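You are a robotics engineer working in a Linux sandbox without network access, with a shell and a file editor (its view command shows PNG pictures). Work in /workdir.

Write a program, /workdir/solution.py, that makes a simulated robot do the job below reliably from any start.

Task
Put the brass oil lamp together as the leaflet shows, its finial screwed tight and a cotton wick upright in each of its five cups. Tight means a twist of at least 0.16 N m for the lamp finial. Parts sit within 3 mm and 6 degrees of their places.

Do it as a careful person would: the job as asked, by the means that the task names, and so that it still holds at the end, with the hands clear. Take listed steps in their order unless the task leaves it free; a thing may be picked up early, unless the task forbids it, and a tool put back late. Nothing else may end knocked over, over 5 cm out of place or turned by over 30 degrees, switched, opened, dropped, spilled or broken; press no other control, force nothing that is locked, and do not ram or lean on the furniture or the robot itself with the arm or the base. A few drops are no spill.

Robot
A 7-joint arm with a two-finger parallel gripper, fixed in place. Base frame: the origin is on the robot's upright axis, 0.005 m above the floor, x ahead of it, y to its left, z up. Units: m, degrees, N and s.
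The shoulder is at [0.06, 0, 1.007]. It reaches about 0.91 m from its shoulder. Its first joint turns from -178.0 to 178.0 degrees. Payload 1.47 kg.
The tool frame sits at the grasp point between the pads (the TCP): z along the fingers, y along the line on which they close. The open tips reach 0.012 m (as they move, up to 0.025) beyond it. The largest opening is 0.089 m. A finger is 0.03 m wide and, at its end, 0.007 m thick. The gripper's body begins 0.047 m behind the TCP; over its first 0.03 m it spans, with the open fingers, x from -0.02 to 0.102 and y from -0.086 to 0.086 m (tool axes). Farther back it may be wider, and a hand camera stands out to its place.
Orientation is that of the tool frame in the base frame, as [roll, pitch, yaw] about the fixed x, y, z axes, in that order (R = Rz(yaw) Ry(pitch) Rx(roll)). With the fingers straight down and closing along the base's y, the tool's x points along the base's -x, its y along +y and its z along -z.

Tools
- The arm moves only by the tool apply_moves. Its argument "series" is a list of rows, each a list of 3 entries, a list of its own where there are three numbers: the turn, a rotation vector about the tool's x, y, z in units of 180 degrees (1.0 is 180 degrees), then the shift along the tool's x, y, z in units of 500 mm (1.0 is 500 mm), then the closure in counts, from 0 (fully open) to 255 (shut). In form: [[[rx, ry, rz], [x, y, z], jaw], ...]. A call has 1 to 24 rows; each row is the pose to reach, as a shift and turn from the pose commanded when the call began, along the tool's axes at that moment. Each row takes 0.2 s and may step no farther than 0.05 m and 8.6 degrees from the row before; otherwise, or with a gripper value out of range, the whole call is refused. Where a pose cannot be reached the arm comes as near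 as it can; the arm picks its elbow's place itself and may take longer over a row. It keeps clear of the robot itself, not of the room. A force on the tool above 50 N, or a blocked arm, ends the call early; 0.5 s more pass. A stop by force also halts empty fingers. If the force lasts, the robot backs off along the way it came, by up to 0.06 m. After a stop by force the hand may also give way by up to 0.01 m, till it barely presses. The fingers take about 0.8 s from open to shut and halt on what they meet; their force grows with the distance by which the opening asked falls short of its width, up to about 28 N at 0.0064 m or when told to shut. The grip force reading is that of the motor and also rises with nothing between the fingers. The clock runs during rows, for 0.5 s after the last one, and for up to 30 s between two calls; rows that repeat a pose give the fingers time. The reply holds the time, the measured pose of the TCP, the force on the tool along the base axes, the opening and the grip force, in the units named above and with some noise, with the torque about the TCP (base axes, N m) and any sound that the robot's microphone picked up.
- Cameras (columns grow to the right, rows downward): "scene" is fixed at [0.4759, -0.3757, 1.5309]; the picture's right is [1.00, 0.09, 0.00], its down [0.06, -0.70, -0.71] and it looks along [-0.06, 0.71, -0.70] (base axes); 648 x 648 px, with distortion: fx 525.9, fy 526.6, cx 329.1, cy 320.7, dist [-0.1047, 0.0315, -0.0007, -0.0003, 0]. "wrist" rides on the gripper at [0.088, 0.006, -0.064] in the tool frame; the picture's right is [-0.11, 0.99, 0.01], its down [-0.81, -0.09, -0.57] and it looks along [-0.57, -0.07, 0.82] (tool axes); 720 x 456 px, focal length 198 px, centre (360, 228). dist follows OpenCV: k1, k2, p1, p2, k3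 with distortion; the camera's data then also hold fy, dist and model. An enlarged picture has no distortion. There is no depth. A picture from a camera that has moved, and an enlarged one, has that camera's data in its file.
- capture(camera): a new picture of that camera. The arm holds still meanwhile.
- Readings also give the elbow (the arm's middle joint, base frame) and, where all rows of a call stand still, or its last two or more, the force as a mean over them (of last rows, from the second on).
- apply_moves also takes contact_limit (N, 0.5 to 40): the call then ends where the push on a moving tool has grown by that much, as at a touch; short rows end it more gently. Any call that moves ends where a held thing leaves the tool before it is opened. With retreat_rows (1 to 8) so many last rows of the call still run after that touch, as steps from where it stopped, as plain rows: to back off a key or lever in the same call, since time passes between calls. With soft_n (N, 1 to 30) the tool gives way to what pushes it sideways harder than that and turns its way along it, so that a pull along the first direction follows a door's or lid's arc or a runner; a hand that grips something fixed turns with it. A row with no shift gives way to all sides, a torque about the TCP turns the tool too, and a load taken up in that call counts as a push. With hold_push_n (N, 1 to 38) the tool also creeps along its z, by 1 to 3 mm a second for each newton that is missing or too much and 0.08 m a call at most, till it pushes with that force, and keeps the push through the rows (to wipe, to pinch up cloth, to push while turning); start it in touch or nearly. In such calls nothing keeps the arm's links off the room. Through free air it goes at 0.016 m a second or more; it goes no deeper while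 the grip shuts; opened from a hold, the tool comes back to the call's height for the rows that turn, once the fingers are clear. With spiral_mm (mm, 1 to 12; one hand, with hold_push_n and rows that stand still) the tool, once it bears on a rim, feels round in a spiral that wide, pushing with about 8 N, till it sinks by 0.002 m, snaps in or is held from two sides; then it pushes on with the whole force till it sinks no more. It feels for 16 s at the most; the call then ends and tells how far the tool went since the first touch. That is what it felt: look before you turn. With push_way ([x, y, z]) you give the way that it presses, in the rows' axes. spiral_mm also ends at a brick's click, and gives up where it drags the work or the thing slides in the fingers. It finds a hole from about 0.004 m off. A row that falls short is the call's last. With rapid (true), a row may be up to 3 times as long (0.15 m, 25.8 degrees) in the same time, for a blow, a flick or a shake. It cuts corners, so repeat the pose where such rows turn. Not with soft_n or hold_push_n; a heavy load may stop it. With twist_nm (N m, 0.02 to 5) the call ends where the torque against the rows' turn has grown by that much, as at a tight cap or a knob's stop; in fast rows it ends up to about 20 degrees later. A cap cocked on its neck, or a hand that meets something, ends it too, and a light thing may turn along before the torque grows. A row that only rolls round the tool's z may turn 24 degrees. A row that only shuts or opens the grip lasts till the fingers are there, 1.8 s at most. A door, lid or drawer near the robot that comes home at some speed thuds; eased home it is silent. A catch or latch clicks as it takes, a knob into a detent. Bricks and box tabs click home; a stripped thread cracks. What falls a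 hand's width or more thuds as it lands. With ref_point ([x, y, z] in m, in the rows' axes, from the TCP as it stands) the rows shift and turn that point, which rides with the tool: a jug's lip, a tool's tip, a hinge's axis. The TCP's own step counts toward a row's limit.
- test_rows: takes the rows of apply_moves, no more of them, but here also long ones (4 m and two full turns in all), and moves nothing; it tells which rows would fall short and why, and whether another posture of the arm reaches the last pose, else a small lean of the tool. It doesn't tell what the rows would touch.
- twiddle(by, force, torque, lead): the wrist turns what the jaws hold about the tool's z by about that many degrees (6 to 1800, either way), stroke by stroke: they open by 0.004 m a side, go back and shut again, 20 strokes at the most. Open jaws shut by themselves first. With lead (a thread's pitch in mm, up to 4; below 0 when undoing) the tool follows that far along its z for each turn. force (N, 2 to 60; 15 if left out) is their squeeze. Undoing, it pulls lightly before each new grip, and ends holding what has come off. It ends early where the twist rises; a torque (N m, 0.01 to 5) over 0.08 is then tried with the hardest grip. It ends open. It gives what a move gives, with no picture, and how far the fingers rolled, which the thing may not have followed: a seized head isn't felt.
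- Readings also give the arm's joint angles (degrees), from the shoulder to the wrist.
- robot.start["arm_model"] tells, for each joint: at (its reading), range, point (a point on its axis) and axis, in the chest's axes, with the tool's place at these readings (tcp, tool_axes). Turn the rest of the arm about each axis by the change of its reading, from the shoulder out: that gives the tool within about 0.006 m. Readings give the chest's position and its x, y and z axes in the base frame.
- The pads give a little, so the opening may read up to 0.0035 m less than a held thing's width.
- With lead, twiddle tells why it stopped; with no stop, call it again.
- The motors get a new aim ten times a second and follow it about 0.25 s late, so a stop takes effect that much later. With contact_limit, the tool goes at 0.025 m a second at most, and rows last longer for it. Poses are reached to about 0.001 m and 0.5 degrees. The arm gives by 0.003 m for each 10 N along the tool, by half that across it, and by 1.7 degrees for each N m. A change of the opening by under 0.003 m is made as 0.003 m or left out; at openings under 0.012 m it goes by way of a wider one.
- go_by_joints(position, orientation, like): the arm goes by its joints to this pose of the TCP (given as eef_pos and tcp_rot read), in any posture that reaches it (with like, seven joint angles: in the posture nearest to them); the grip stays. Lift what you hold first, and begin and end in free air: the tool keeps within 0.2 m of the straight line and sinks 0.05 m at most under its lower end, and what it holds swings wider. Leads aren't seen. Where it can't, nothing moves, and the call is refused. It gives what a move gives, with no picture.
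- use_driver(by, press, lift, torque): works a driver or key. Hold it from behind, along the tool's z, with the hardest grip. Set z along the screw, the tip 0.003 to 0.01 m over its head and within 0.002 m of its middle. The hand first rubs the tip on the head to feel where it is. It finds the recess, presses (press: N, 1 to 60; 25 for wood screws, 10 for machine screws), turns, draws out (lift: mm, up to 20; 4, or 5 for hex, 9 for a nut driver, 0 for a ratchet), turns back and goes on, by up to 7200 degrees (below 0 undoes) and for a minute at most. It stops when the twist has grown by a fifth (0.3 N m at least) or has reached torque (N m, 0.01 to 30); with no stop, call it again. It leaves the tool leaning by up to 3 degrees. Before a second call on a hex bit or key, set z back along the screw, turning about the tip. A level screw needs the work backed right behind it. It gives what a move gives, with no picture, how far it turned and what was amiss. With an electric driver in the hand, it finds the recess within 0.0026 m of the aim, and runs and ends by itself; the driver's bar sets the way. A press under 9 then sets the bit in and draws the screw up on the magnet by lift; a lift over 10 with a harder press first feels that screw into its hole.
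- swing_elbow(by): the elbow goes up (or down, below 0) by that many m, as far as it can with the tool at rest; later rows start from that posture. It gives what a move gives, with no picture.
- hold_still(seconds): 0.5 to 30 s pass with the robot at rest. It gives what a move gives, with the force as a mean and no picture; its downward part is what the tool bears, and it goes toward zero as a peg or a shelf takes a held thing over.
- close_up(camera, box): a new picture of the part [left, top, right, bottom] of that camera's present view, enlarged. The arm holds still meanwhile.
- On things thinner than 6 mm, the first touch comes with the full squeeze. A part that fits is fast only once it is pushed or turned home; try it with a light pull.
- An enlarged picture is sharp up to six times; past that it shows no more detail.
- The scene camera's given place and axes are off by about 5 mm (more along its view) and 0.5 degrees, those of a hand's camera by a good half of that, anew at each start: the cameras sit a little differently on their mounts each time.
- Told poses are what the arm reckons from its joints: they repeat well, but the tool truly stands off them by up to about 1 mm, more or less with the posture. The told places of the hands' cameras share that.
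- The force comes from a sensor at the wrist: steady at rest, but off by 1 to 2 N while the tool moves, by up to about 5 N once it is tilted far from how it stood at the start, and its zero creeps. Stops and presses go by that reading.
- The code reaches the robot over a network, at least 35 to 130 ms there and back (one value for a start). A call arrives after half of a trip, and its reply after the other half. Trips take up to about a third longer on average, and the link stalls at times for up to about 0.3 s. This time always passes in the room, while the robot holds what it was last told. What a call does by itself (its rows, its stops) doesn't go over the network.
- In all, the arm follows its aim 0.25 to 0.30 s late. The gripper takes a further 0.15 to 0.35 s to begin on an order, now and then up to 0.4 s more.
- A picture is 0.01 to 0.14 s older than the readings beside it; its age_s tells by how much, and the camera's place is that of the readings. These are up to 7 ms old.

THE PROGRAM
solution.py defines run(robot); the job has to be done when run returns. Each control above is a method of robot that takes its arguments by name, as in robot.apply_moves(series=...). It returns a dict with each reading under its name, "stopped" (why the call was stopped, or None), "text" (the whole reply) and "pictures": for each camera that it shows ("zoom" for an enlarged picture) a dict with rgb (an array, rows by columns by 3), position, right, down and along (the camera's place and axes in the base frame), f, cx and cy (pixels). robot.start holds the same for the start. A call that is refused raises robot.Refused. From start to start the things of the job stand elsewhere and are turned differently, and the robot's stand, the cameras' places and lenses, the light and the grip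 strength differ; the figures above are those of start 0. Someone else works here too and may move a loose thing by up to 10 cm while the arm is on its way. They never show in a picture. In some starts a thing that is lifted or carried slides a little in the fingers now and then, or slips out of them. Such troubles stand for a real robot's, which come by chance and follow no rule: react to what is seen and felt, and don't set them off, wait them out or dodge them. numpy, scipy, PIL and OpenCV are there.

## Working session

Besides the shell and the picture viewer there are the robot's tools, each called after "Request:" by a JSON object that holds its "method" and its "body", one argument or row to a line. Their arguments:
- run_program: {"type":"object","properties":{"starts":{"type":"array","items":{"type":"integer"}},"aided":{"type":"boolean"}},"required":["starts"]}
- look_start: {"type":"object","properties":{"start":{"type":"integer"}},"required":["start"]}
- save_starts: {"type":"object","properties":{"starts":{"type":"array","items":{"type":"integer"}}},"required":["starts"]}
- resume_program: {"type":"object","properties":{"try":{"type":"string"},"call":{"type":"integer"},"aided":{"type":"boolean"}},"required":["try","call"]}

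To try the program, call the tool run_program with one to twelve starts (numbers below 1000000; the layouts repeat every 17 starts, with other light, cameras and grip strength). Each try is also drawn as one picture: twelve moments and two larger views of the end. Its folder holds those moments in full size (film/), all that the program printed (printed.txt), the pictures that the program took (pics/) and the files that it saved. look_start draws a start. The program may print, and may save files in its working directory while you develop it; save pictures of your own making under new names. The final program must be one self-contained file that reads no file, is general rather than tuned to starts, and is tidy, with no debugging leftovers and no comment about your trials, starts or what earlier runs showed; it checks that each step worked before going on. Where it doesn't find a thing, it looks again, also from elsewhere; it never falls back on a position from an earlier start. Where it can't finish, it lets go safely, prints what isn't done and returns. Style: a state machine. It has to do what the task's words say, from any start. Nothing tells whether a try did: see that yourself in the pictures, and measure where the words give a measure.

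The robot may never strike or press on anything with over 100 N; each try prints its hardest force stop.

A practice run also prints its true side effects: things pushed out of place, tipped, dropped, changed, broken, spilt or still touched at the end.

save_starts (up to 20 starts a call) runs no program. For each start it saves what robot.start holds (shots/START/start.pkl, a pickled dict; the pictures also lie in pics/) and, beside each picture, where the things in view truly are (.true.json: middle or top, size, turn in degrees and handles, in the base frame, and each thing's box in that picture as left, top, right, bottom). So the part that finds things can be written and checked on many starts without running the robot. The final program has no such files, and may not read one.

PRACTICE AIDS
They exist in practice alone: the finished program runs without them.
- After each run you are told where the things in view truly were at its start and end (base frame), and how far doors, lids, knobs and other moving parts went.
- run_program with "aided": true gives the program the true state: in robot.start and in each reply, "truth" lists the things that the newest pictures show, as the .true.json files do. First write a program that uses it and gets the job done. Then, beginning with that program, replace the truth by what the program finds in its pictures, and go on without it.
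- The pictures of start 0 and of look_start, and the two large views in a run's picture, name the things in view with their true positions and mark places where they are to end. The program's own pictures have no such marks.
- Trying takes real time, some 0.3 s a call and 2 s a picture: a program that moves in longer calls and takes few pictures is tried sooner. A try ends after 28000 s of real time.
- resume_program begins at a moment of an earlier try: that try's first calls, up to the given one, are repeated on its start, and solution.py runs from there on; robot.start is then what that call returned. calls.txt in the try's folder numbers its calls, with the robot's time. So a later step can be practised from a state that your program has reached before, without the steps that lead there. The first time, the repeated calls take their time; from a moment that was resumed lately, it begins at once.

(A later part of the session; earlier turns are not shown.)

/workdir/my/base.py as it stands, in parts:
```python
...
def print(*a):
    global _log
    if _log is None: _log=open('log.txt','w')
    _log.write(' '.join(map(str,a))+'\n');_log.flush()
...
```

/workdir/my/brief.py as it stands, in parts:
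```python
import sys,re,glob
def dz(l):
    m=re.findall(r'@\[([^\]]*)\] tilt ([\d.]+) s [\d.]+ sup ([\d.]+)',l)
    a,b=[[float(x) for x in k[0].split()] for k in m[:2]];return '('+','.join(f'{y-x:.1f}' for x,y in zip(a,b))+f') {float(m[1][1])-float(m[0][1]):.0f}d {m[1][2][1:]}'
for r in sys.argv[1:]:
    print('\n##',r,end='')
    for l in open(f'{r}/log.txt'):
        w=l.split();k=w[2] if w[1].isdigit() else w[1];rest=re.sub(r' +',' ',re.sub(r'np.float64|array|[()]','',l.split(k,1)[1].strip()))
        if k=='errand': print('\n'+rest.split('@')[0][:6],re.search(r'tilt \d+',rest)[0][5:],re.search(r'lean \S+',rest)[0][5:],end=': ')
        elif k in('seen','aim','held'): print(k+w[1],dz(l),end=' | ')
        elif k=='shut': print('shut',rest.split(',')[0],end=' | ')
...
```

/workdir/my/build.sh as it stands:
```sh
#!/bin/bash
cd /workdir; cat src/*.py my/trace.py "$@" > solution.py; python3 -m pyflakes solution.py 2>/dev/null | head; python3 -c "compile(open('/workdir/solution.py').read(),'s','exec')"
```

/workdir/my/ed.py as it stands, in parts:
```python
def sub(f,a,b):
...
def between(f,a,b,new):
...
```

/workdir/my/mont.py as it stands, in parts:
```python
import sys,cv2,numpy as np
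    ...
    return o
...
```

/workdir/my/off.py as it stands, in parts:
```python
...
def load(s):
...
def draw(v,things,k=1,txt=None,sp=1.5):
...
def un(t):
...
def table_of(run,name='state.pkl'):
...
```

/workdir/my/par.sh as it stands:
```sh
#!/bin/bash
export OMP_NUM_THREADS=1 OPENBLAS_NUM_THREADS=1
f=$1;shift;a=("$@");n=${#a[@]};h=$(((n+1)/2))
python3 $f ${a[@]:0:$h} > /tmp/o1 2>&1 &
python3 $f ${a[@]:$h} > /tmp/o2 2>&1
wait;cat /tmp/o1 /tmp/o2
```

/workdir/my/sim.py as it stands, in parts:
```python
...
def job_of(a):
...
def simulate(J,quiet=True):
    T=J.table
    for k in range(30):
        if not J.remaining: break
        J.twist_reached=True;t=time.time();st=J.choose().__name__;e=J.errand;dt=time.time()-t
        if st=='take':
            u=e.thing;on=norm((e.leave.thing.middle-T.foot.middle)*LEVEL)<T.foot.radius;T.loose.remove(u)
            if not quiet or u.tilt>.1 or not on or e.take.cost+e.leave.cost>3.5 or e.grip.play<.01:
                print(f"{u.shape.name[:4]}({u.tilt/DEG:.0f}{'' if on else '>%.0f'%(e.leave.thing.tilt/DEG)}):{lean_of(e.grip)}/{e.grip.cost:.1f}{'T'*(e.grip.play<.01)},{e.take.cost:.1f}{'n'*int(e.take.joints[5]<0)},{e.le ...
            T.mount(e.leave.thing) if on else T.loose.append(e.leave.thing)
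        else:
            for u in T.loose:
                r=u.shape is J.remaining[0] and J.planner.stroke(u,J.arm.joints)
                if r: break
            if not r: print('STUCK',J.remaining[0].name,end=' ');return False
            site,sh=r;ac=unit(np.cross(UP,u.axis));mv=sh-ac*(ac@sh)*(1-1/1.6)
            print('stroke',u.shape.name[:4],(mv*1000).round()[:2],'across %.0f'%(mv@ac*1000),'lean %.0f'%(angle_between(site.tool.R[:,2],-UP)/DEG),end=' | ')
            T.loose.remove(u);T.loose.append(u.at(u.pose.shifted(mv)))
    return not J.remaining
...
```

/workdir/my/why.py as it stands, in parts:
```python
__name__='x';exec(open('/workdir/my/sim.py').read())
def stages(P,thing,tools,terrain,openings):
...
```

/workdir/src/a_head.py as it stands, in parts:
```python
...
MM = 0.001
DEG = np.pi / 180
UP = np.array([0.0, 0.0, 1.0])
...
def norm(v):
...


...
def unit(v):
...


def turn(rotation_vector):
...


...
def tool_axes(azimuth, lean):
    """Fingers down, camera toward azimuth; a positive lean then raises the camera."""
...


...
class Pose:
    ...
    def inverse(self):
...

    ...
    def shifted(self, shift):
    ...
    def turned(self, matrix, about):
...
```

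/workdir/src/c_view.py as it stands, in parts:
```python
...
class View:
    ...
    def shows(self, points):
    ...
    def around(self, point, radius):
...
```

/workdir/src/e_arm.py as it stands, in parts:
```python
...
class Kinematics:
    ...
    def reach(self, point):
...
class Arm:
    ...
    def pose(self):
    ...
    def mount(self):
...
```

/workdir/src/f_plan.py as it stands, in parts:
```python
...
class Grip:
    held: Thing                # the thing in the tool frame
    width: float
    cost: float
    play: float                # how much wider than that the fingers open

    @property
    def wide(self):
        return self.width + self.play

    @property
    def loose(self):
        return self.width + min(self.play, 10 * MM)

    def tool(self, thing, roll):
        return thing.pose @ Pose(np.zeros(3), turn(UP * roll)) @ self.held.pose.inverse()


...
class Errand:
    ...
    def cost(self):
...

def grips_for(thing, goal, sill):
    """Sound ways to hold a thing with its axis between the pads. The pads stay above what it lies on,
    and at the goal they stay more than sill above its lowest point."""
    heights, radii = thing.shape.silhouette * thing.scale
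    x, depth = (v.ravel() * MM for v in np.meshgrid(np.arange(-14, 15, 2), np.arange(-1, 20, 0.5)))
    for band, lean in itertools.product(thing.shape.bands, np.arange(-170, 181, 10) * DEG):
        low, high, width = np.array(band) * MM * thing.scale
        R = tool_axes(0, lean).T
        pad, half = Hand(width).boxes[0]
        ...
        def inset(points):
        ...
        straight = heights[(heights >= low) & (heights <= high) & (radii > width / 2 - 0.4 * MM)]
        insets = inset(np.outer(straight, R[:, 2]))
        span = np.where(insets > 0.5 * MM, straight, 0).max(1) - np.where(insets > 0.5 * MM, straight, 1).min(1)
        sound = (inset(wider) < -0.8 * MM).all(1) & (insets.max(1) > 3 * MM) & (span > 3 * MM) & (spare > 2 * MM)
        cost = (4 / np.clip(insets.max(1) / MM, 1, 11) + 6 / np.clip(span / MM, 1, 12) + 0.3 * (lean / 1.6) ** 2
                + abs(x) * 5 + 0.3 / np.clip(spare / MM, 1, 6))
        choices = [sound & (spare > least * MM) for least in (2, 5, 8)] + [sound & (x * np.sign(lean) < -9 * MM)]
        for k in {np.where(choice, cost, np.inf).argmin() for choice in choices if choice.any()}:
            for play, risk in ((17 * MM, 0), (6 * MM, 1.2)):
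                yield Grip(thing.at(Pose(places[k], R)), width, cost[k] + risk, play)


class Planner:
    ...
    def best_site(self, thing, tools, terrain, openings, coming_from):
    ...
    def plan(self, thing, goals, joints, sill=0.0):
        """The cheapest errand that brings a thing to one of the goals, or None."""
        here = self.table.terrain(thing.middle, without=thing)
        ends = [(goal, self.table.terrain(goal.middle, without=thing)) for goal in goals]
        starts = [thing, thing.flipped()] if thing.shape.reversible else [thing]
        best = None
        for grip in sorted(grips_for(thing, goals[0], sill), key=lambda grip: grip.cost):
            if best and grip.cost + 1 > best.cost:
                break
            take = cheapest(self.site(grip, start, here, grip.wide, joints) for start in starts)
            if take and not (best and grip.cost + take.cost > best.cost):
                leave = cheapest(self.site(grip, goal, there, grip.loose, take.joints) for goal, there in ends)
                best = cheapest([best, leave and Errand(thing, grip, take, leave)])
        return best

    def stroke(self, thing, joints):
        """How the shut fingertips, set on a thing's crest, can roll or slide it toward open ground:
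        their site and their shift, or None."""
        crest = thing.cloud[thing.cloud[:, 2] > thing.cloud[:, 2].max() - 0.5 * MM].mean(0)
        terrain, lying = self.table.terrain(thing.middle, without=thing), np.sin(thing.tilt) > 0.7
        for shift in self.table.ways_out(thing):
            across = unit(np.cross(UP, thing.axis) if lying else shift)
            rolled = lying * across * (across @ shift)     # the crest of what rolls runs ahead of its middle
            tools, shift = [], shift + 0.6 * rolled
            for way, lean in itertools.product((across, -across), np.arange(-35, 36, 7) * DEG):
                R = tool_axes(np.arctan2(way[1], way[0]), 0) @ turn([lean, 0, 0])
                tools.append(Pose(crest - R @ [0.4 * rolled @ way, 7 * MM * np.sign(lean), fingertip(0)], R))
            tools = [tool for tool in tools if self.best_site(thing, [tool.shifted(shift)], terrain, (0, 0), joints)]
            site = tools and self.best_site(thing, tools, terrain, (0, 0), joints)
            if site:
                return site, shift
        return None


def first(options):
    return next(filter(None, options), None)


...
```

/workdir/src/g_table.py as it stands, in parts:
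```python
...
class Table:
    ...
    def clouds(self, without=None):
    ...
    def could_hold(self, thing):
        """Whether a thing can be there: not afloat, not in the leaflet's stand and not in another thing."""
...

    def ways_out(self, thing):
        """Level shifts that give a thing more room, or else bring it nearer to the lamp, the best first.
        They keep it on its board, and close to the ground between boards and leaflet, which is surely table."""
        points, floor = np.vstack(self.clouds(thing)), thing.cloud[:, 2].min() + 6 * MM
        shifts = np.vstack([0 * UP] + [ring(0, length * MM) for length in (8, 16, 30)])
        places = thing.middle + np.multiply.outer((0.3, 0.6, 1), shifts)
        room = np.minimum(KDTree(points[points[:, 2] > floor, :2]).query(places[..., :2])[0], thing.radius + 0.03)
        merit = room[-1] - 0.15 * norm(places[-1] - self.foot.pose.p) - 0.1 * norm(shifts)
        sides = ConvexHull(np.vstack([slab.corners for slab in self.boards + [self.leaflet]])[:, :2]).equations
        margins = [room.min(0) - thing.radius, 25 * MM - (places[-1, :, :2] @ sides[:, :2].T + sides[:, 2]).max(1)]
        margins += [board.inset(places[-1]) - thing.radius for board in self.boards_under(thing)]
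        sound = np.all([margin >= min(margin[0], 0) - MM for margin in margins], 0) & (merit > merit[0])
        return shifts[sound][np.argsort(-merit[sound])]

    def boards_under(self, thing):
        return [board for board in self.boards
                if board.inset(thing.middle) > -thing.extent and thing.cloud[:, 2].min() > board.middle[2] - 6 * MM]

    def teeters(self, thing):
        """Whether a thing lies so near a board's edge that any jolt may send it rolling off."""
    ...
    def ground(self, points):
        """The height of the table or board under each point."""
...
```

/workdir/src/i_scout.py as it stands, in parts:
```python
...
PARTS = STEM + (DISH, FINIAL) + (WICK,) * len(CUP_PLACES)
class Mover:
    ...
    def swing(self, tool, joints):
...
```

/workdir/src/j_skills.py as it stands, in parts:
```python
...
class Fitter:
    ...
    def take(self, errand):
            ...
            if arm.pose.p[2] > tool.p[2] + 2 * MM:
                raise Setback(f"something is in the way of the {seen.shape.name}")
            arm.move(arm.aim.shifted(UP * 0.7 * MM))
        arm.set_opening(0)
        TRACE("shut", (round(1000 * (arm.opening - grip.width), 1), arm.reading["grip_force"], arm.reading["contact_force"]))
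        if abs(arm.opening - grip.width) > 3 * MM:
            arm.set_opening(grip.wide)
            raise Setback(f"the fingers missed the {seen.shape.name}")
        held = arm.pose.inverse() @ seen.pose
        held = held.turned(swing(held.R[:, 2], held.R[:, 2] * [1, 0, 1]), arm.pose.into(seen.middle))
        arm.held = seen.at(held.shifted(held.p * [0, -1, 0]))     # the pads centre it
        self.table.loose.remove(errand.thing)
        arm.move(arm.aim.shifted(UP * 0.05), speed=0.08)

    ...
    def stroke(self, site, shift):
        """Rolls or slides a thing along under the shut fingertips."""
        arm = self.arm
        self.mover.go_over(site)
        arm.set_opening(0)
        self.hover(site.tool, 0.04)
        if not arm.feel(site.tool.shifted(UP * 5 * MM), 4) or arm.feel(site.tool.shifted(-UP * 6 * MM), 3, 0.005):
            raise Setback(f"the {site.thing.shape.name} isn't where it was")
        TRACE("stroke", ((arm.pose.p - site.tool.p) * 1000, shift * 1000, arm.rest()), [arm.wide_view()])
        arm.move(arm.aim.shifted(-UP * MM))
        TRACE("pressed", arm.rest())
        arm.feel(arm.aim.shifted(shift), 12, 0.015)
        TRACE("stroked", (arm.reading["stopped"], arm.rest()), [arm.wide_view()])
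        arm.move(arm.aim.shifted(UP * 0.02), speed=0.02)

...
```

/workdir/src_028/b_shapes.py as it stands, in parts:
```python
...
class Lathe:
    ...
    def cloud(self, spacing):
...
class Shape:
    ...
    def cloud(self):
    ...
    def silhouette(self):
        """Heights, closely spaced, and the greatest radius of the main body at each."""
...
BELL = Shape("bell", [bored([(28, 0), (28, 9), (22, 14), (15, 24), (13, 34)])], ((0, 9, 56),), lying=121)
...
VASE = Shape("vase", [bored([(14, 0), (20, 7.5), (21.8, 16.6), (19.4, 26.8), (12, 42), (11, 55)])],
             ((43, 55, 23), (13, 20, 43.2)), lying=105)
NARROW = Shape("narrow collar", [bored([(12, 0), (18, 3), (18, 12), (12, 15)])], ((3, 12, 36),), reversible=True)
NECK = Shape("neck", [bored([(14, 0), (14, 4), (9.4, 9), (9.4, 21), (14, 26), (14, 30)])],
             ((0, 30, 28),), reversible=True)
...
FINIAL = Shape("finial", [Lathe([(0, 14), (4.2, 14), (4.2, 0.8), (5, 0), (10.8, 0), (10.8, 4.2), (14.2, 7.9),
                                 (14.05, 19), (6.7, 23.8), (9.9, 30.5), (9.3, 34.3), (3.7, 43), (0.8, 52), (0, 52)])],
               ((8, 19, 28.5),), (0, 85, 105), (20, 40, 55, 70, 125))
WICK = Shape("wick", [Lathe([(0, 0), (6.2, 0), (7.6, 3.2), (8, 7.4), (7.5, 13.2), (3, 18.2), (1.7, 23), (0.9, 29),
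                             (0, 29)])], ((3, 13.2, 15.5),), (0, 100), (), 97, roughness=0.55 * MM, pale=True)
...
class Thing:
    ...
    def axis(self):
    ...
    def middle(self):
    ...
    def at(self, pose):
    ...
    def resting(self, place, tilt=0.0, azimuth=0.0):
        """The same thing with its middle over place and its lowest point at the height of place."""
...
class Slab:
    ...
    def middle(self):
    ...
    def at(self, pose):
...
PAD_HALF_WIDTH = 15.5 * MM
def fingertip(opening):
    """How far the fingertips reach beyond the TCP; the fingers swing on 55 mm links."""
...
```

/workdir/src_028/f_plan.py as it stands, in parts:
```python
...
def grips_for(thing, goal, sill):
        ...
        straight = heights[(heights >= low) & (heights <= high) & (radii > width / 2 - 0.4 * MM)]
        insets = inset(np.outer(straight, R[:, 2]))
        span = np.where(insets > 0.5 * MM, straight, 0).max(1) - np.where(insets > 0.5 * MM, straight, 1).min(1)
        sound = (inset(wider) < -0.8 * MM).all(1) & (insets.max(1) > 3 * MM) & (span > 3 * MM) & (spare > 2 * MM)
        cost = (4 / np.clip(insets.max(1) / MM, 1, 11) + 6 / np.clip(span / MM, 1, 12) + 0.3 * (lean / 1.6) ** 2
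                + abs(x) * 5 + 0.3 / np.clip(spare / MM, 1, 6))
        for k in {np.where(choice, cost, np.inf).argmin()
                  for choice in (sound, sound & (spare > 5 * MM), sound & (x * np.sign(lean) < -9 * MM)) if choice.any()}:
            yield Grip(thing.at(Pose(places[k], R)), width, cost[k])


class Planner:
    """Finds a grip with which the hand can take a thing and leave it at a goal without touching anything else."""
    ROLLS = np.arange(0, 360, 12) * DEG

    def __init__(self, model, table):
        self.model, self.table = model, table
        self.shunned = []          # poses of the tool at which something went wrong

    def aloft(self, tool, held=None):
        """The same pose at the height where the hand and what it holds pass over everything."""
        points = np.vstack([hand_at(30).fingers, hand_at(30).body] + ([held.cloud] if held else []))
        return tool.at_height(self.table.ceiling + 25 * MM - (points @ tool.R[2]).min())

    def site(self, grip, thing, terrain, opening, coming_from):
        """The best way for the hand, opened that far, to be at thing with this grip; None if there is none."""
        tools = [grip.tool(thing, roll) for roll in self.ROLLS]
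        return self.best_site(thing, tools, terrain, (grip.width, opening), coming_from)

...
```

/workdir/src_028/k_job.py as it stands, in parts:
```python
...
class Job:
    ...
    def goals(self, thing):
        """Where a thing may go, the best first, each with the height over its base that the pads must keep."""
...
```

Request:
{"method": "run_program", "body": {
  "starts": [3,4,5,6,11,13]
}}

```text
start 3: the program ran to its end; ended at 456 s after 547 calls; force stops 0; side effects: none; picture: runs/031_start3/film.png
truly, at the start (base frame, m): lamp foot middle [0.335, 0.369, 0.854], turned 31.0 degrees; lamp bell middle [0.173, 0.618, 0.776], turned 174.0 degrees; wide lamp collar middle [0.161, 0.466, 0.767], turned -127.0 degrees; lamp vase middle [0.333, 0.679, 0.765], turned 148.0 degrees; narrow lamp collar middle [0.192, 0.724, 0.767], turned -69.0 degrees; lamp neck middle [0.076, 0.611, 0.774], turned -77.0 degrees; lamp oil dish middle [0.567, 0.191, 0.777], turned -1.0 degrees; cotton wick middle [0.429, 0.272, 0.761], turned 44.0 degrees; cotton wick middle [0.418, 0.023, 0.774], turned -27.0 degrees; cotton wick middle [0.5, -0.007, 0.774], turned -42.0 degrees; cotton wick middle [0.315, 0.121, 0.761], turned 19.0 degrees; cotton wick middle [0.425, 0.102, 0.774], turned -147.0 degrees; lamp finial middle [0.045, 0.478, 0.774], turned 150.0 degrees; lamp stem board middle [0.151, 0.545, 0.754], turned -54.0 degrees; oil lamp leaflet middle [0.518, 0.537, 0.88], turned -48.0 degrees
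truly, at the end (base frame, m): lamp foot middle [0.335, 0.368, 0.854], turned 31.0 degrees; lamp bell middle [0.335, 0.368, 0.792], turned -173.0 degrees; wide lamp collar middle [0.335, 0.368, 0.815], turned -126.0 degrees; lamp vase middle [0.338, 0.682, 0.765], turned 148.0 degrees; narrow lamp collar middle [0.192, 0.724, 0.767], turned -69.0 degrees; lamp neck middle [0.076, 0.611, 0.774], turned -77.0 degrees; lamp oil dish middle [0.567, 0.191, 0.777], turned -1.0 degrees; cotton wick middle [0.429, 0.272, 0.761], turned 44.0 degrees; cotton wick middle [0.418, 0.023, 0.774], turned -27.0 degrees; cotton wick middle [0.5, -0.007, 0.774], turned -42.0 degrees; cotton wick middle [0.315, 0.121, 0.761], turned 19.0 degrees; cotton wick middle [0.425, 0.102, 0.774], turned -147.0 degrees; lamp finial middle [0.047, 0.481, 0.774], turned 63.0 degrees
Setback: the vase can't be gripped.
Setback: the vase can't be gripped.
Setback: the vase can't be gripped.
Setback: the vase can't be gripped.
Setback: the vase can't be gripped.
Setback: the vase can't be gripped.
Setback: the vase can't be gripped.
Setback: the vase can't be gripped.
Setback: the vase can't be gripped.
Setback: the vase can't be gripped.
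Setback: the vase can't be gripped.
Not done: the vase isn't in its place; the narrow collar isn't in its place; the neck isn't in its place; the oil dish isn't in its place; the finial isn't in its place; the wick isn't in its place; the wick isn't in its place; the wick isn't in its place; the wick isn't in its place; the wick isn't in its place.

start 4: the program ran to its end; ended at 1013 s after 750 calls; force stops 0; side effects: none; picture: runs/031_start4/film.png
truly, at the start (base frame, m): lamp foot middle [0.458, 0.007, 0.843], turned 64.0 degrees; lamp bell middle [0.495, 0.418, 0.764], turned 64.0 degrees; wide lamp collar middle [0.464, 0.262, 0.755], turned 121.0 degrees; lamp vase middle [0.401, 0.364, 0.774], turned 96.0 degrees; narrow lamp collar middle [0.617, 0.356, 0.755], turned 60.0 degrees; lamp neck middle [0.391, 0.423, 0.762], turned 35.0 degrees; lamp oil dish middle [0.475, -0.186, 0.765], turned 177.0 degrees; cotton wick middle [0.444, -0.11, 0.762], turned -39.0 degrees; cotton wick middle [0.247, -0.091, 0.743], turned 84.0 degrees; cotton wick middle [0.335, -0.277, 0.762], turned 17.0 degrees; cotton wick middle [0.284, -0.16, 0.762], turned 160.0 degrees; cotton wick middle [0.372, -0.255, 0.762], turned 151.0 degrees; lamp finial middle [0.309, 0.273, 0.762], turned -145.0 degrees; lamp stem board middle [0.469, 0.32, 0.742], turned -87.0 degrees; oil lamp leaflet middle [0.752, 0.045, 0.862], turned -86.0 degrees; lamp wick board middle [0.409, -0.219, 0.742], turned -96.0 degrees
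truly, at the end (base frame, m): lamp foot middle [0.458, 0.007, 0.843], turned 64.0 degrees; lamp bell middle [0.459, 0.006, 0.78], turned -38.0 degrees; wide lamp collar middle [0.459, 0.007, 0.803], turned 85.0 degrees; lamp vase middle [0.459, 0.006, 0.836], turned 42.0 degrees; narrow lamp collar middle [0.458, 0.007, 0.869], turned 24.0 degrees; lamp neck middle [0.459, 0.007, 0.89], turned -13.0 degrees; lamp oil dish middle [0.457, 0.002, 0.921], turned 156.0 degrees; cotton wick middle [0.437, -0.042, 0.931], turned -74.0 degrees; cotton wick middle [0.506, 0.033, 0.931], turned -135.0 degrees; cotton wick middle [0.448, 0.058, 0.931], turned 6.0 degrees; cotton wick middle [0.499, -0.03, 0.931], turned 160.0 degrees; cotton wick middle [0.407, 0.013, 0.931], turned 138.0 degrees; lamp finial middle [0.458, 0.007, 0.963], turned -94.0 degrees; lamp wick board middle [0.409, -0.219, 0.742], turned -96.0 degrees
Setback: the fingers missed the finial.
The lamp is put together.

start 5: the program ran to its end; ended at 1037 s after 757 calls; force stops 0; side effects: none; picture: runs/031_start5/film.png
truly, at the start (base frame, m): lamp foot middle [0.298, 0.388, 0.858], turned -131.0 degrees; lamp bell middle [0.205, 0.685, 0.772], turned 83.0 degrees; wide lamp collar middle [0.02, 0.624, 0.762], turned 107.0 degrees; lamp vase middle [0.135, 0.769, 0.783], turned 100.0 degrees; narrow lamp collar middle [0.001, 0.562, 0.759], turned -151.0 degrees; lamp neck middle [0.17, 0.583, 0.77], turned 2.0 degrees; lamp oil dish middle [0.601, 0.277, 0.773], turned 8.0 degrees; cotton wick middle [0.458, 0.215, 0.77], turned 8.0 degrees; cotton wick middle [0.578, 0.055, 0.77], turned 31.0 degrees; cotton wick middle [0.615, 0.06, 0.77], turned 153.0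 degrees; cotton wick middle [0.536, 0.194, 0.77], turned 161.0 degrees; cotton wick middle [0.575, 0.147, 0.77], turned -166.0 degrees; lamp finial middle [0.376, 0.638, 0.754], turned 78.0 degrees; lamp stem board middle [0.167, 0.626, 0.749], turned -38.0 degrees
truly, at the end (base frame, m): lamp foot middle [0.298, 0.388, 0.858], turned -131.0 degrees; lamp bell middle [0.299, 0.388, 0.79], turned 130.0 degrees; wide lamp collar middle [0.299, 0.388, 0.815], turned 77.0 degrees; lamp vase middle [0.299, 0.387, 0.85], turned 117.0 degrees; narrow lamp collar middle [0.298, 0.388, 0.886], turned 166.0 degrees; lamp neck middle [0.298, 0.387, 0.909], turned 5.0 degrees; lamp oil dish middle [0.294, 0.391, 0.942], turned 48.0 degrees; cotton wick middle [0.311, 0.332, 0.953], turned 81.0 degrees; cotton wick middle [0.249, 0.359, 0.953], turned 58.0 degrees; cotton wick middle [0.322, 0.44, 0.953], turned -174.0 degrees; cotton wick middle [0.356, 0.382, 0.953], turned 168.0 degrees; cotton wick middle [0.256, 0.426, 0.953], turned -45.0 degrees; lamp finial middle [0.298, 0.388, 0.986], turned 29.0 degrees; lamp wick board middle [0.576, 0.212, 0.749], turned -32.0 degrees
Setback: a part slipped out of the fingers.
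Setback: a part slipped out of the fingers.
The lamp is put together.

start 6: the program ran to its end; ended at 925 s after 607 calls; force stops 0; side effects: none; picture: runs/031_start6/film.png
truly, at the start (base frame, m): lamp foot middle [0.392, 0.37, 0.853], turned 55.0 degrees; lamp bell middle [0.21, 0.661, 0.765], turned 21.0 degrees; wide lamp collar middle [0.319, 0.496, 0.755], turned -96.0 degrees; lamp vase middle [0.161, 0.565, 0.775], turned -103.0 degrees; narrow lamp collar middle [0.235, 0.58, 0.755], turned -88.0 degrees; lamp neck middle [0.21, 0.443, 0.762], turned 2.0 degrees; lamp oil dish middle [0.708, 0.224, 0.766], turned -163.0 degrees; cotton wick middle [0.618, 0.367, 0.75], turned 67.0 degrees; cotton wick middle [0.529, 0.096, 0.762], turned 148.0 degrees; cotton wick middle [0.65, 0.049, 0.762], turned -12.0 degrees; cotton wick middle [0.442, 0.177, 0.75], turned 25.0 degrees; cotton wick middle [0.751, 0.109, 0.762], turned -115.0 degrees; lamp finial middle [0.074, 0.573, 0.746], turned -111.0 degrees; lamp wick board middle [0.657, 0.171, 0.741], turned -41.0 degrees
truly, at the end (base frame, m): lamp foot middle [0.392, 0.369, 0.853], turned 55.0 degrees; lamp bell middle [0.392, 0.369, 0.784], turned 8.0 degrees; wide lamp collar middle [0.392, 0.369, 0.809], turned -126.0 degrees; lamp vase middle [0.392, 0.369, 0.846], turned -134.0 degrees; narrow lamp collar middle [0.392, 0.369, 0.882], turned -112.0 degrees; lamp neck middle [0.393, 0.37, 0.906], turned -40.0 degrees; lamp oil dish middle [0.398, 0.371, 0.94], turned -66.0 degrees; cotton wick middle [0.389, 0.428, 0.951], turned 97.0 degrees; cotton wick middle [0.364, 0.318, 0.951], turned 177.0 degrees; cotton wick middle [0.336, 0.381, 0.951], turned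 -8.0 degrees; cotton wick middle [0.433, 0.324, 0.951], turned -17.0 degrees; cotton wick middle [0.448, 0.393, 0.951], turned -80.0 degrees; lamp finial middle [0.392, 0.369, 0.986], turned -140.0 degrees; lamp stem board middle [0.262, 0.572, 0.741], turned -38.0 degrees
The lamp is put together.

start 11: the program ran to its end; ended at 913 s after 655 calls; force stops 0; side effects: none; picture: runs/031_start11/film.png
truly, at the start (base frame, m): lamp foot middle [0.425, -0.127, 0.844], turned -117.0 degrees; lamp bell middle [0.43, 0.259, 0.765], turned 120.0 degrees; wide lamp collar middle [0.278, 0.174, 0.75], turned 76.0 degrees; lamp vase middle [0.51, 0.195, 0.775], turned -173.0 degrees; narrow lamp collar middle [0.558, 0.074, 0.756], turned 108.0 degrees; lamp neck middle [0.354, 0.187, 0.763], turned 143.0 degrees; lamp oil dish middle [0.506, -0.474, 0.766], turned 178.0 degrees; cotton wick middle [0.398, -0.279, 0.762], turned -105.0 degrees; cotton wick middle [0.554, -0.314, 0.762], turned -87.0 degrees; cotton wick middle [0.394, -0.387, 0.762], turned 173.0 degrees; cotton wick middle [0.261, -0.353, 0.762], turned -143.0 degrees; cotton wick middle [0.312, -0.456, 0.762], turned 8.0 degrees; lamp finial middle [0.338, 0.121, 0.762], turned 111.0 degrees; oil lamp leaflet middle [0.716, -0.121, 0.861], turned -107.0 degrees; lamp wick board middle [0.406, -0.376, 0.742], turned -107.0 degrees; lamp stem board middle [0.449, 0.154, 0.742], turned -92.0 degrees
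truly, at the end (base frame, m): lamp foot middle [0.426, -0.126, 0.844], turned -118.0 degrees; lamp bell middle [0.426, -0.126, 0.781], turned 65.0 degrees; wide lamp collar middle [0.426, -0.127, 0.804], turned 33.0 degrees; lamp vase middle [0.426, -0.127, 0.837], turned 146.0 degrees; narrow lamp collar middle [0.426, -0.127, 0.87], turned 96.0 degrees; lamp neck middle [0.426, -0.127, 0.891], turned 89.0 degrees; lamp oil dish middle [0.421, -0.129, 0.923], turned 126.0 degrees; cotton wick middle [0.442, -0.178, 0.932], turned -98.0 degrees; cotton wick middle [0.383, -0.157, 0.932], turned -110.0 degrees; cotton wick middle [0.443, -0.075, 0.932], turned -65.0 degrees; cotton wick middle [0.383, -0.094, 0.932], turned -106.0 degrees; cotton wick middle [0.48, -0.127, 0.932], turned 64.0 degrees; lamp finial middle [0.426, -0.126, 0.964], turned 125.0 degrees; lamp wick board middle [0.406, -0.376, 0.742], turned -107.0 degrees
The lamp is put together.

start 13: the program ran to its end; ended at 880 s after 605 calls; force stops 0; side effects: none; picture: runs/031_start13/film.png
truly, at the start (base frame, m): lamp foot middle [0.431, 0.458, 0.863], turned -85.0 degrees; lamp bell middle [0.097, 0.531, 0.771], turned -140.0 degrees; wide lamp collar middle [0.167, 0.592, 0.766], turned -31.0 degrees; lamp vase middle [0.218, 0.484, 0.787], turned 23.0 degrees; narrow lamp collar middle [0.322, 0.647, 0.766], turned -160.0 degrees; lamp neck middle [0.312, 0.757, 0.774], turned 122.0 degrees; lamp oil dish middle [0.66, 0.298, 0.777], turned -6.0 degrees; cotton wick middle [0.484, 0.252, 0.761], turned -165.0 degrees; cotton wick middle [0.582, 0.212, 0.773], turned -139.0 degrees; cotton wick middle [0.62, 0.116, 0.773], turned 23.0 degrees; cotton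 wick middle [0.456, 0.172, 0.773], turned 179.0 degrees; cotton wick middle [0.692, 0.164, 0.773], turned 77.0 degrees; lamp finial middle [0.25, 0.765, 0.773], turned 50.0 degrees; lamp wick board middle [0.626, 0.183, 0.752], turned -50.0 degrees; oil lamp leaflet middle [0.662, 0.626, 0.871], turned -58.0 degrees
truly, at the end (base frame, m): lamp foot middle [0.431, 0.458, 0.863], turned -85.0 degrees; lamp bell middle [0.431, 0.458, 0.794], turned 162.0 degrees; wide lamp collar middle [0.432, 0.459, 0.819], turned -60.0 degrees; lamp vase middle [0.431, 0.459, 0.855], turned -6.0 degrees; narrow lamp collar middle [0.432, 0.459, 0.891], turned 163.0 degrees; lamp neck middle [0.431, 0.458, 0.914], turned 84.0 degrees; lamp oil dish middle [0.429, 0.463, 0.948], turned 17.0 degrees; cotton wick middle [0.414, 0.514, 0.958], turned -173.0 degrees; cotton wick middle [0.479, 0.422, 0.958], turned 178.0 degrees; cotton wick middle [0.479, 0.492, 0.958], turned 61.0 degrees; cotton wick middle [0.373, 0.458, 0.958], turned 169.0 degrees; cotton wick middle [0.413, 0.403, 0.958], turned 100.0 degrees; lamp finial middle [0.431, 0.458, 0.993], turned -73.0 degrees
The lamp is put together.
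```

```bash
cd /workdir && python3 my/brief.py runs/031_start3 | cut -c1-900 | tail -n +4; for s in 4 5 6 11 13; do python3 my/brief.py runs/031_start$s | grep -E "^##|SETB|refused|touch|^fini|^wick [1-9]" | sed -E 's/stop [^|]*\| //g' | cut -c1-330; grep STATE runs/031_start$s/log.txt | tail -1; done; cat > /tmp/t.py <<'E'
exec(open('/workdir/my/off.py').read())
ims=[];r='031_start3'
P=sorted(glob.glob(f'/workdir/runs/{r}/d*pano.pkl'));S=sorted(glob.glob(f'/workdir/runs/{r}/d*stroke*.pkl'))
for st,fs in(('state1.pkl',P[:2]),('state2.pkl',S+P[2:3])):
    T=table_of(r,st);f=[t for t in T.loose if t.shape is VASE][0];print(f.middle*1000,f.axis)
    for p in fs:
        for v in un(pickle.load(open(p,'rb'))['views']):
            if p in S or v.shows(f.middle[None])[0]: ims.append(cv2.resize(draw(v.around(f.middle,0.11),[T.leaflet],2,sp=4),(480,480)))
cv2.imwrite('/tmp/a.jpg',np.vstack([np.hstack(ims[:3]),np.hstack(ims[3:6])]))
E
python3 /tmp/t.py
```

```text
wide c 0 -40: seen14 (0.2,0.4,0.9) 0d .94 | shut -0.6 | aim15 (0.3,0.3,0.3) 0d .79 | held16 (0.3,0.1,-0.1) 0d .83 | stop 7.0, 2.4, [-0.12, -0.19, 2.19] | lamp .70 | stroke18 [-0.31, -0.33, -1.33], [-26.75, -13.87, 0. ], [-0.66, 0.27, 0.94] | pressed [-0.8 0.14 2.72] | stroked19 None, [-0.38, -0.06, 0.5 ] | SETBACK the vase can't be gripped | lamp .78 | SETBACK the vase can't be gripped | lamp .78 | SETBACK the vase can't be gripped | lamp .78 | SETBACK the vase can't be gripped | lamp .77 | SETBACK the vase can't be gripped | lamp .78 | SETBACK the vase can't be gripped | lamp .78 | SETBACK the vase can't be gripped | lamp .78 | SETBACK the vase can't be gripped | lamp .78 | SETBACK the vase can't be gripped | lamp .78 | SETBACK the vase can't be gripped | lamp .77 | SETBACK the vase can't be gripped | 
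## runs/031_start4
finial 90 70: seen10 (-0.2,0.4,0.3) 1d .67 | shut -26.9 | SETBACK the fingers missed the finial | lamp .78 | 
finial 90 -60: seen39 (0.1,-0.2,0.2) 0d .61 | shut -0.2 | aim40 (0.1,0.2,0.3) 0d .68 | held41 (0.2,-0.2,-0.7) 0d .70 | perch 4.145 | lamp .66 | finial43 finial@[458.8 6.7 971.2] tilt 0.6 s 0.943 sup 0.75 | tw None, 'ti | tw None, 'ti | tw 'the twis | lamp .65 | 
wick 90 -120: seen45 (0.2,0.0,-0.1) -0d .68 | shut -0.5 | held46 (-0.2,0.1,0.2) -2d .84 | lamp .70 | 
wick 97 100: seen49 (-0.3,-0.2,0.0) -0d .92 | shut -0.5 | aim50 (0.1,-0.2,18.4) 0d .66 | held51 (-0.5,0.0,-0.2) 2d .80 | lamp .70 | 
[1429s]  STATE ('finish', 1008.9, 304)
## runs/031_start5
wide c 0 -50: seen14 (-0.4,0.1,0.2) 0d .95 | shut -0.5 | SETBACK a part slipped out of the fingers | lamp .77 | 
narrow 46 -50: seen25 (0.0,0.2,0.0) -0d .94 | shut -0.1 | SETBACK a part slipped out of the fingers | lamp .77 | 
finial 108 110: seen40 (0.8,0.4,0.4) 0d .67 | shut 0.3 | held41 (-1.8,-0.1,-1.5) -0d .73 | lamp .69 | 
finial 90 -60: seen44 (0.2,0.2,0.3) 0d .58 | shut 0.3 | aim45 (0.4,-0.1,-0.3) 0d .64 | held46 (0.9,-0.1,-1.0) 0d .73 | perch 4.152 | lamp .66 | finial48 finial@[298.2 387.7 995.8] tilt 0.6 s 1.012 sup 0.73 | tw None, 'ti | tw None, 'ti | tw 'the twis | lamp .65 | 
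[1427s]  STATE ('finish', 1031.9, 315)
## runs/031_start6
finial 107 -60: seen34 (-0.8,-0.5,0.2) 0d .63 | shut 0.2 | aim35 (-0.5,0.2,-0.3) 0d .58 | held36 (0.9,-0.3,-0.9) 0d .71 | perch 5.833 | lamp .62 | finial38 finial@[392. 369.9 994.3] tilt 0.7 s 1.045 sup 0.70 | tw None, 'ti | tw None, 'ti | tw 'the twis | lamp .60 | 
wick 4 10: seen40 (-0.8,0.1,0.0) -0d .32 | shut -0.2 | aim41 (0.0,-0.1,20.4) 0d .69 | held42 (0.2,-1.1,0.2) -3d .62 | lamp .64 | 
[1232s]  STATE ('finish', 920.8, 287)
## runs/031_start11
finial 90 -110: seen34 (-1.4,0.2,0.1) 0d .58 | shut -0.1 | held35 (0.4,-0.1,-0.2) -2d .52 | lamp .70 | 
finial 107 -60: seen38 (-0.8,0.1,0.2) 1d .57 | shut 0.2 | aim39 (0.2,0.6,0.1) 0d .64 | held40 (1.0,-0.1,-1.0) 1d .74 | perch 5.637 | lamp .66 | finial42 finial@[ 425.6 -126.7 970.6] tilt 0.7 s 0.947 sup 0.73 | tw None, 'ti | tw 'the twis | lamp .66 | 
[1228s]  STATE ('finish', 909.2, 317)
## runs/031_start13
finial 90 90: seen36 (1.0,0.3,0.2) 0d .64 | shut -0.1 | aim37 (0.2,-0.6,0.8) 0d .56 | held38 (0.5,0.0,-0.2) -1d .71 | perch 7.519 | lamp .66 | finial40 finial@[431.3 458.3 999.7] tilt 0.3 s 1.025 sup 0.71 | tw None, 'ti | tw 'the twis | lamp .66 | 
[1170s]  STATE ('finish', 875.2, 311)
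[332.93 677.58 765.05] [ 0.79  0.54 -0.29]
[337.26 680.66 765.19] [ 0.79  0.53 -0.29]
```

View /tmp/a.jpg

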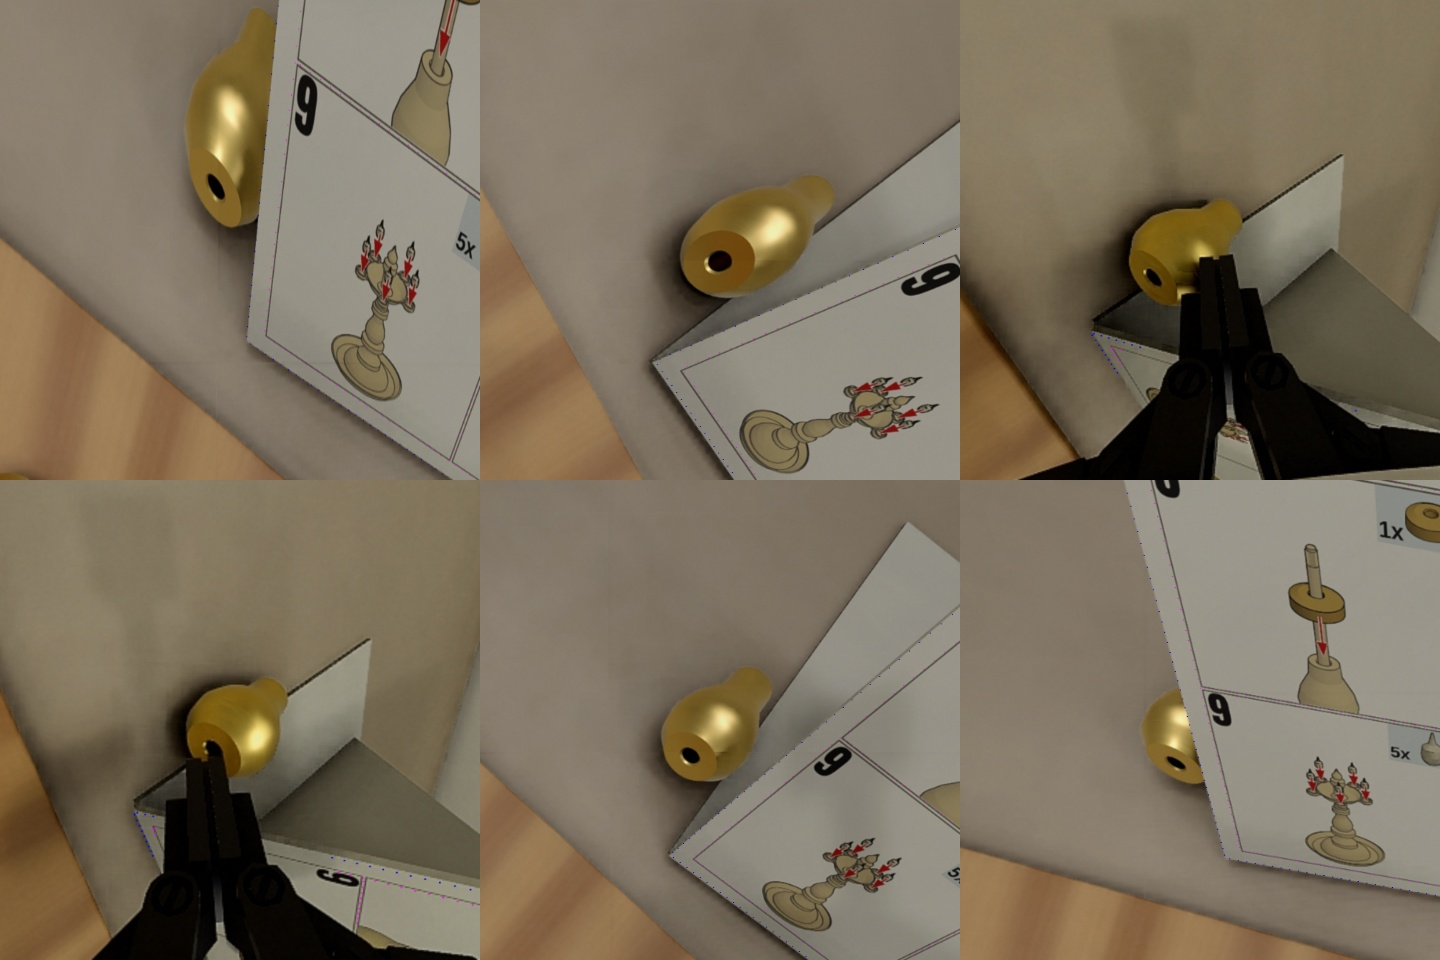

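```bash
cd /workdir && grep -E "errand fini|SETB|shut" runs/031_start4/log.txt | head -3 | cut -c1-260; grep -E " loose" runs/031_start4/log.txt | grep -o "finial@[^|]*"; python3 - <<'E'
exec(open('/workdir/my/ed.py').read())
sub('f_plan.py','def grips_for(thing, goal, sill):','def side_grips(thing, goal, sill):')
sub('f_plan.py','''            for play, risk in ((17 * MM, 0), (6 * MM, 1.2)):
                yield Grip(thing.at(Pose(places[k], R)), width, cost[k] + risk, play)
''','''            yield Grip(thing.at(Pose(places[k], R)), width, cost[k])


def end_grips(thing):
    """Ways to hold a thing by its two ends."""
    face = thing.shape.silhouette[1, [0, -1]].min() * thing.scale
    for side, x, depth in itertools.product((1, -1), np.array([-9, 0, 9]) * MM, np.array([-2, 1, 4, 8]) * MM):
        if depth + 0.6 * face > 4 * MM:
            R = turn([side * 90 * DEG, 0, 0])
            place = np.array([x, 0, fingertip(thing.height) - depth]) - R[:, 2] * thing.height / 2
            yield Grip(thing.at(Pose(place, R)), thing.height, 1.5 + abs(x) * 20 + 15 * MM / (depth + face))


def grips_for(thing, goal, sill):
    grips = list(side_grips(thing, goal, sill))
    if min(np.sin(thing.tilt), np.sin(goal.tilt)) > 0.8:
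        grips += end_grips(thing)
    grips += [replace(grip, play=6 * MM, cost=grip.cost + 1.2) for grip in grips]
    return sorted(grips, key=lambda grip: grip.cost)
''')
sub('f_plan.py','    play: float                # how','    play: float = 17 * MM      # how')
sub('f_plan.py','in sorted(grips_for(thing, goals[0], sill), key=lambda grip: grip.cost):','in grips_for(thing, goals[0], sill):')
between('f_plan.py','    def stroke(self','def first(','''    def stroke(self, thing, joints):
        """How the shut fingertips, set on a lying thing's crest, can roll it toward open ground:
        their site and their shift, or None."""
        crest = thing.cloud[thing.cloud[:, 2] > thing.cloud[:, 2].max() - 0.5 * MM].mean(0)
        terrain = self.table.terrain(thing.middle, without=thing)
        for roll in self.table.ways_out(thing):
            tools, shift = [], 1.6 * roll                  # the crest runs ahead of the middle
            start = crest + unit(roll) * (PAD_HALF_WIDTH - 3 * MM) - shift / 2
            for way, lean in itertools.product((roll, -roll), np.arange(-35, 36, 7) * DEG):
                R = tool_axes(np.arctan2(way[1], way[0]), 0) @ turn([lean, 0, 0])
                tools.append(Pose(start - R @ [0, 7 * MM * np.sign(lean), fingertip(0)], R))
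            tools = [tool for tool in tools if self.best_site(thing, [tool.shifted(shift)], terrain, (0, 0), joints)]
            site = tools and self.best_site(thing, tools, terrain, (0, 0), joints)
            if site:
                return site, shift
        return None


''')
between('g_table.py','    def ways_out(self','    def boards_under','''    def ways_out(self, thing):
        """Shifts by which a lying thing can be rolled to where it has more room, the best first. They keep
        it on its board, and close to the ground between boards and leaflet, which is surely table."""
        if np.sin(thing.tilt) < 0.7:
            return []
        points, floor = np.vstack(self.clouds(thing)), thing.cloud[:, 2].min() + 6 * MM
        shifts = np.outer([0, 8, -8, 16, -16, 28, -28], MM * unit(np.cross(UP, thing.axis)))
        places = thing.middle + shifts
        room = np.minimum(KDTree(points[points[:, 2] > floor, :2]).query(places[:, :2])[0], thing.radius + 0.03)
        merit = room - 0.15 * norm(places - self.foot.pose.p) - 0.1 * norm(shifts)
        sides = ConvexHull(np.vstack([slab.corners for slab in self.boards + [self.leaflet]])[:, :2]).equations
        margins = [25 * MM - (places[:, :2] @ sides[:, :2].T + sides[:, 2]).max(1)]
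        margins += [board.inset(places) - thing.radius for board in self.boards_under(thing)]
        sound = np.all([margin >= min(margin[0], 0) for margin in margins], 0) & (merit > merit[0])
        return shifts[sound][np.argsort(-merit[sound])]

''')
between('j_skills.py','        held = arm.pose.inverse() @ seen.pose','        self.table.loose.remove','''        held = seen.at(arm.pose.inverse() @ seen.pose)     # the pads then square it and centre it
        squared = grip.held.axis if abs(grip.held.axis[1]) > 0.5 else held.axis * [1, 0, 1]
        arm.held = held.at(held.pose.turned(swing(held.axis, squared), held.middle).shifted(held.middle * [0, -1, 0]))
''')
sub('j_skills.py','Rolls or slides a thing along','Rolls a thing along')
E
sed -i "s/{'T'\*(e.grip.play<.01)}/{'T'*(e.grip.play<.01)}{'E'*int(abs(e.grip.held.axis[1])>.5)}/" my/sim.py
bash my/par.sh my/sim.py 031_start3:1 031_start3:2 026_start3 025_start20 028_start5:6 028_start4 028_start2 031_start5
```

```text
[116s]  errand finial@[309.8 273.2 760.7] tilt 90.3 s 0.943 sup 0.70 lean 70 at [-17.96  -0.    25.17] w 26.9 cost 1.7 3.3 2.3 to [ 462.69 -297.6   747.5 ] [  66.  -29.    0.  137.  -32.   69. -144.] [ -61.   42.   -0.   65.   50.  124. -130.]
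[137s]  shut (np.float64(-26.9), 23.1, [-0.2, -0.1, 0.1])
[138s]  SETBACK the fingers missed the finial
finial@[309.8 273.2 760.7] tilt 90.3 s 0.943 sup 0.70 
finial@[377.3 246.8 760.6] tilt 90.6 s 0.943 sup 0.57 
031_start3:1: stroke vase [-9. 13.] across 16 lean 35 | stroke vase [-9. 13.] across 16 lean 35 | vase(107>105):150/2.7,1.8,0.9 3s | vase(105):90/1.9,0.8,2.5 2s | fini(90):50/1.4,0.4,1.9 2s | 
031_start3:2: stroke vase [-4.  7.] across 8 lean 35 | stroke vase [-9. 13.] across 16 lean 35 | vase(107>105):150/3.9T,2.5,0.9 2s | vase(105):90/1.9,0.8,2.5 2s | fini(90):50/1.4,0.4,1.9 2s | 
026_start3: stroke vase [-9. 13.] across 16 lean 28 | stroke vase [-9. 13.] across 16 lean 35 | vase(107>105):150/2.5,1.8,1.0 3s | vase(105):90/1.9,0.8,2.5 1s | fini(91):50/1.4,0.4,1.9 2s | 
025_start20: stroke vase [-9. 13.] across 16 lean 35 | stroke vase [-9. 13.] across 16 lean 35 | vase(107>105):140/2.4,1.8,0.9 3s | vase(105):90/1.9,0.8,2.5 2s | fini(90):40/1.4,0.8,1.4 2s | 
028_start5:6: stroke fini [15. -5.] across -16 lean 14 | fini(108>90):120/1.8,1.6,1.2 1s | fini(90):-60/1.4,1.0,1.5 2s | 
028_start4: fini(90>0):70/1.7,3.0,2.3 1s | wick(90>97):-120/2.4,3.9,0.4 1s | wick(97):100/2.6,1.0,2.2 1s | 
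028_start2: narr(0):-40/2.6,2.6,1.3 1s | fini(90):-60/2.0,1.6,1.5 1s | wick(98>97):-130/2.6,3.5,0.3 1s | wick(97):100/2.6,1.1,2.2 1s | 
031_start5: narr(47):-50/2.1,0.6,1.0 1s | fini(108>90):110/1.6,1.9,1.0 2s | fini(90):-60/1.4,0.9,1.4 2s | 
```

```bash
cd /workdir && grep -B2 -A2 "SETB" runs/031_start5/log.txt | cut -c1-120; grep " loose" runs/031_start5/log.txt | grep -oE "(wide|narrow) collar@[^|]*"; cat > my/nasty.py <<'E'
__name__='x';exec(open('/workdir/my/sim.py').read())
def clearance(T,u):
    P=np.vstack(T.clouds(u)+[b.cloud-UP*d for b in T.boards for d in(.004,.008)]);P=P[norm(P-u.middle)<.08]
    return KDTree(P).query(u.cloud)[0].min() if len(P) else 1
for seed in map(int,sys.argv[1:]):
    rng=np.random.default_rng(seed);a=rng.choice('028_start1 028_start2 031_start3 031_start4 031_start5 031_start6 026_start7 028_start9 031_start11 031_start13 026_start0'.split())
    J=job_of(a);T=J.table;sh=[FINIAL,FINIAL,VASE,NECK,WICK,WICK,BELL,NARROW][seed%8]
    for s in PARTS[:PARTS.index(sh)]:
        u=[x for x in T.loose if x.shape is s][0];T.loose.remove(u);T.mount(u.at(T.seat))
    old=[x for x in T.loose if x.shape is sh];T.loose=[x for x in T.loose if x.shape is not sh and not T.teeters(x)];u0=old[0]
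    J.order=J.order[:len(T.mounted)+1]
    while 1:
        b=T.boards[0] if T.boards[0].inset(u0.middle)>T.boards[1].inset(u0.middle) else T.boards[1]
        p=b.points(rng.uniform(-1.8,1.8,2));p[2]=T.z
        if not -.09<b.inset(p)<-.005 or norm(p-T.foot.pose.p)<T.foot.radius or max(x.inset(p) for x in T.boards)>0: continue
        u=u0.resting(p,0 if sh is NARROW or seed%8==5 else (108 if sh is FINIAL and seed%2 else sh.lying)*DEG,rng.uniform(0,7))
        if T.could_hold(u) and .002<clearance(T,u)<.004 and (u.cloud[:,2]-T.ground(u.cloud)).min()>-1e-4 and .24<J.arm.model.reach(p)<.78: break
    T.loose.append(u);print(seed,sh.name[:4],'r%.2f'%J.arm.model.reach(p),'foot' if norm(p-T.foot.pose.p)<T.foot.radius+u.extent else 'board' if b.inset(p)>-u.extent-.004 else 'other',end=': ');simulate(J,False);print(flush=True)
E
bash my/par.sh my/nasty.py $(seq 0 95) > /tmp/n.txt; grep -c . /tmp/n.txt; grep -c stroke /tmp/n.txt; grep -c "E," /tmp/n.txt; grep -E "STUCK|Error" /tmp/n.txt | cut -c1-200
```

```text
[217s]  shut (np.float64(-0.5), 25.3, [-0.3, 0.0, 0.5])
[218s]  STATE ('deliver', 151.4, 315)
[220s]  SETBACK a part slipped out of the fingers
[220s]  STATE ('recover', 153.2, 315)
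[221s]  STATE ('inspect', 154.9, 315)
--
[415s]  shut (np.float64(-0.1), 24.7, [-0.8, 0.2, -0.1])
[417s]  STATE ('deliver', 305.4, 315)
[418s]  SETBACK a part slipped out of the fingers
[418s]  STATE ('recover', 306.8, 315)
[419s]  STATE ('inspect', 308.4, 315)
wide collar@[ 20.  623.2 762.5] tilt 0.0 s 1.012 sup 0.85 
narrow collar@[  1.1 561.2 759.4] tilt 47.3 s 1.012 sup 0.88
wide collar@[ 22.9 623.3 762.5] tilt 0.0 s 1.012 sup 0.86 
narrow collar@[  1.1 561.3 759.3] tilt 46.9 s 1.012 sup 0.93
narrow collar@[ -0.6 538.  750.5] tilt 0.0 s 1.012 sup 0.83 
96
8
6
9 fini r0.72 other: STUCK finial 
25 fini r0.74 board: STUCK finial 
80 fini r0.67 foot: STUCK finial 
89 fini r0.69 foot: STUCK finial 
92 wick r0.46 board: stroke wick [-2. -8.] across 8 lean 7 | STUCK wick 
```

```bash
cd /workdir && bash my/build.sh && rm -rf runs/028_*/pics runs/026_*/pics runs/029_*
```

```text
(no output)
```

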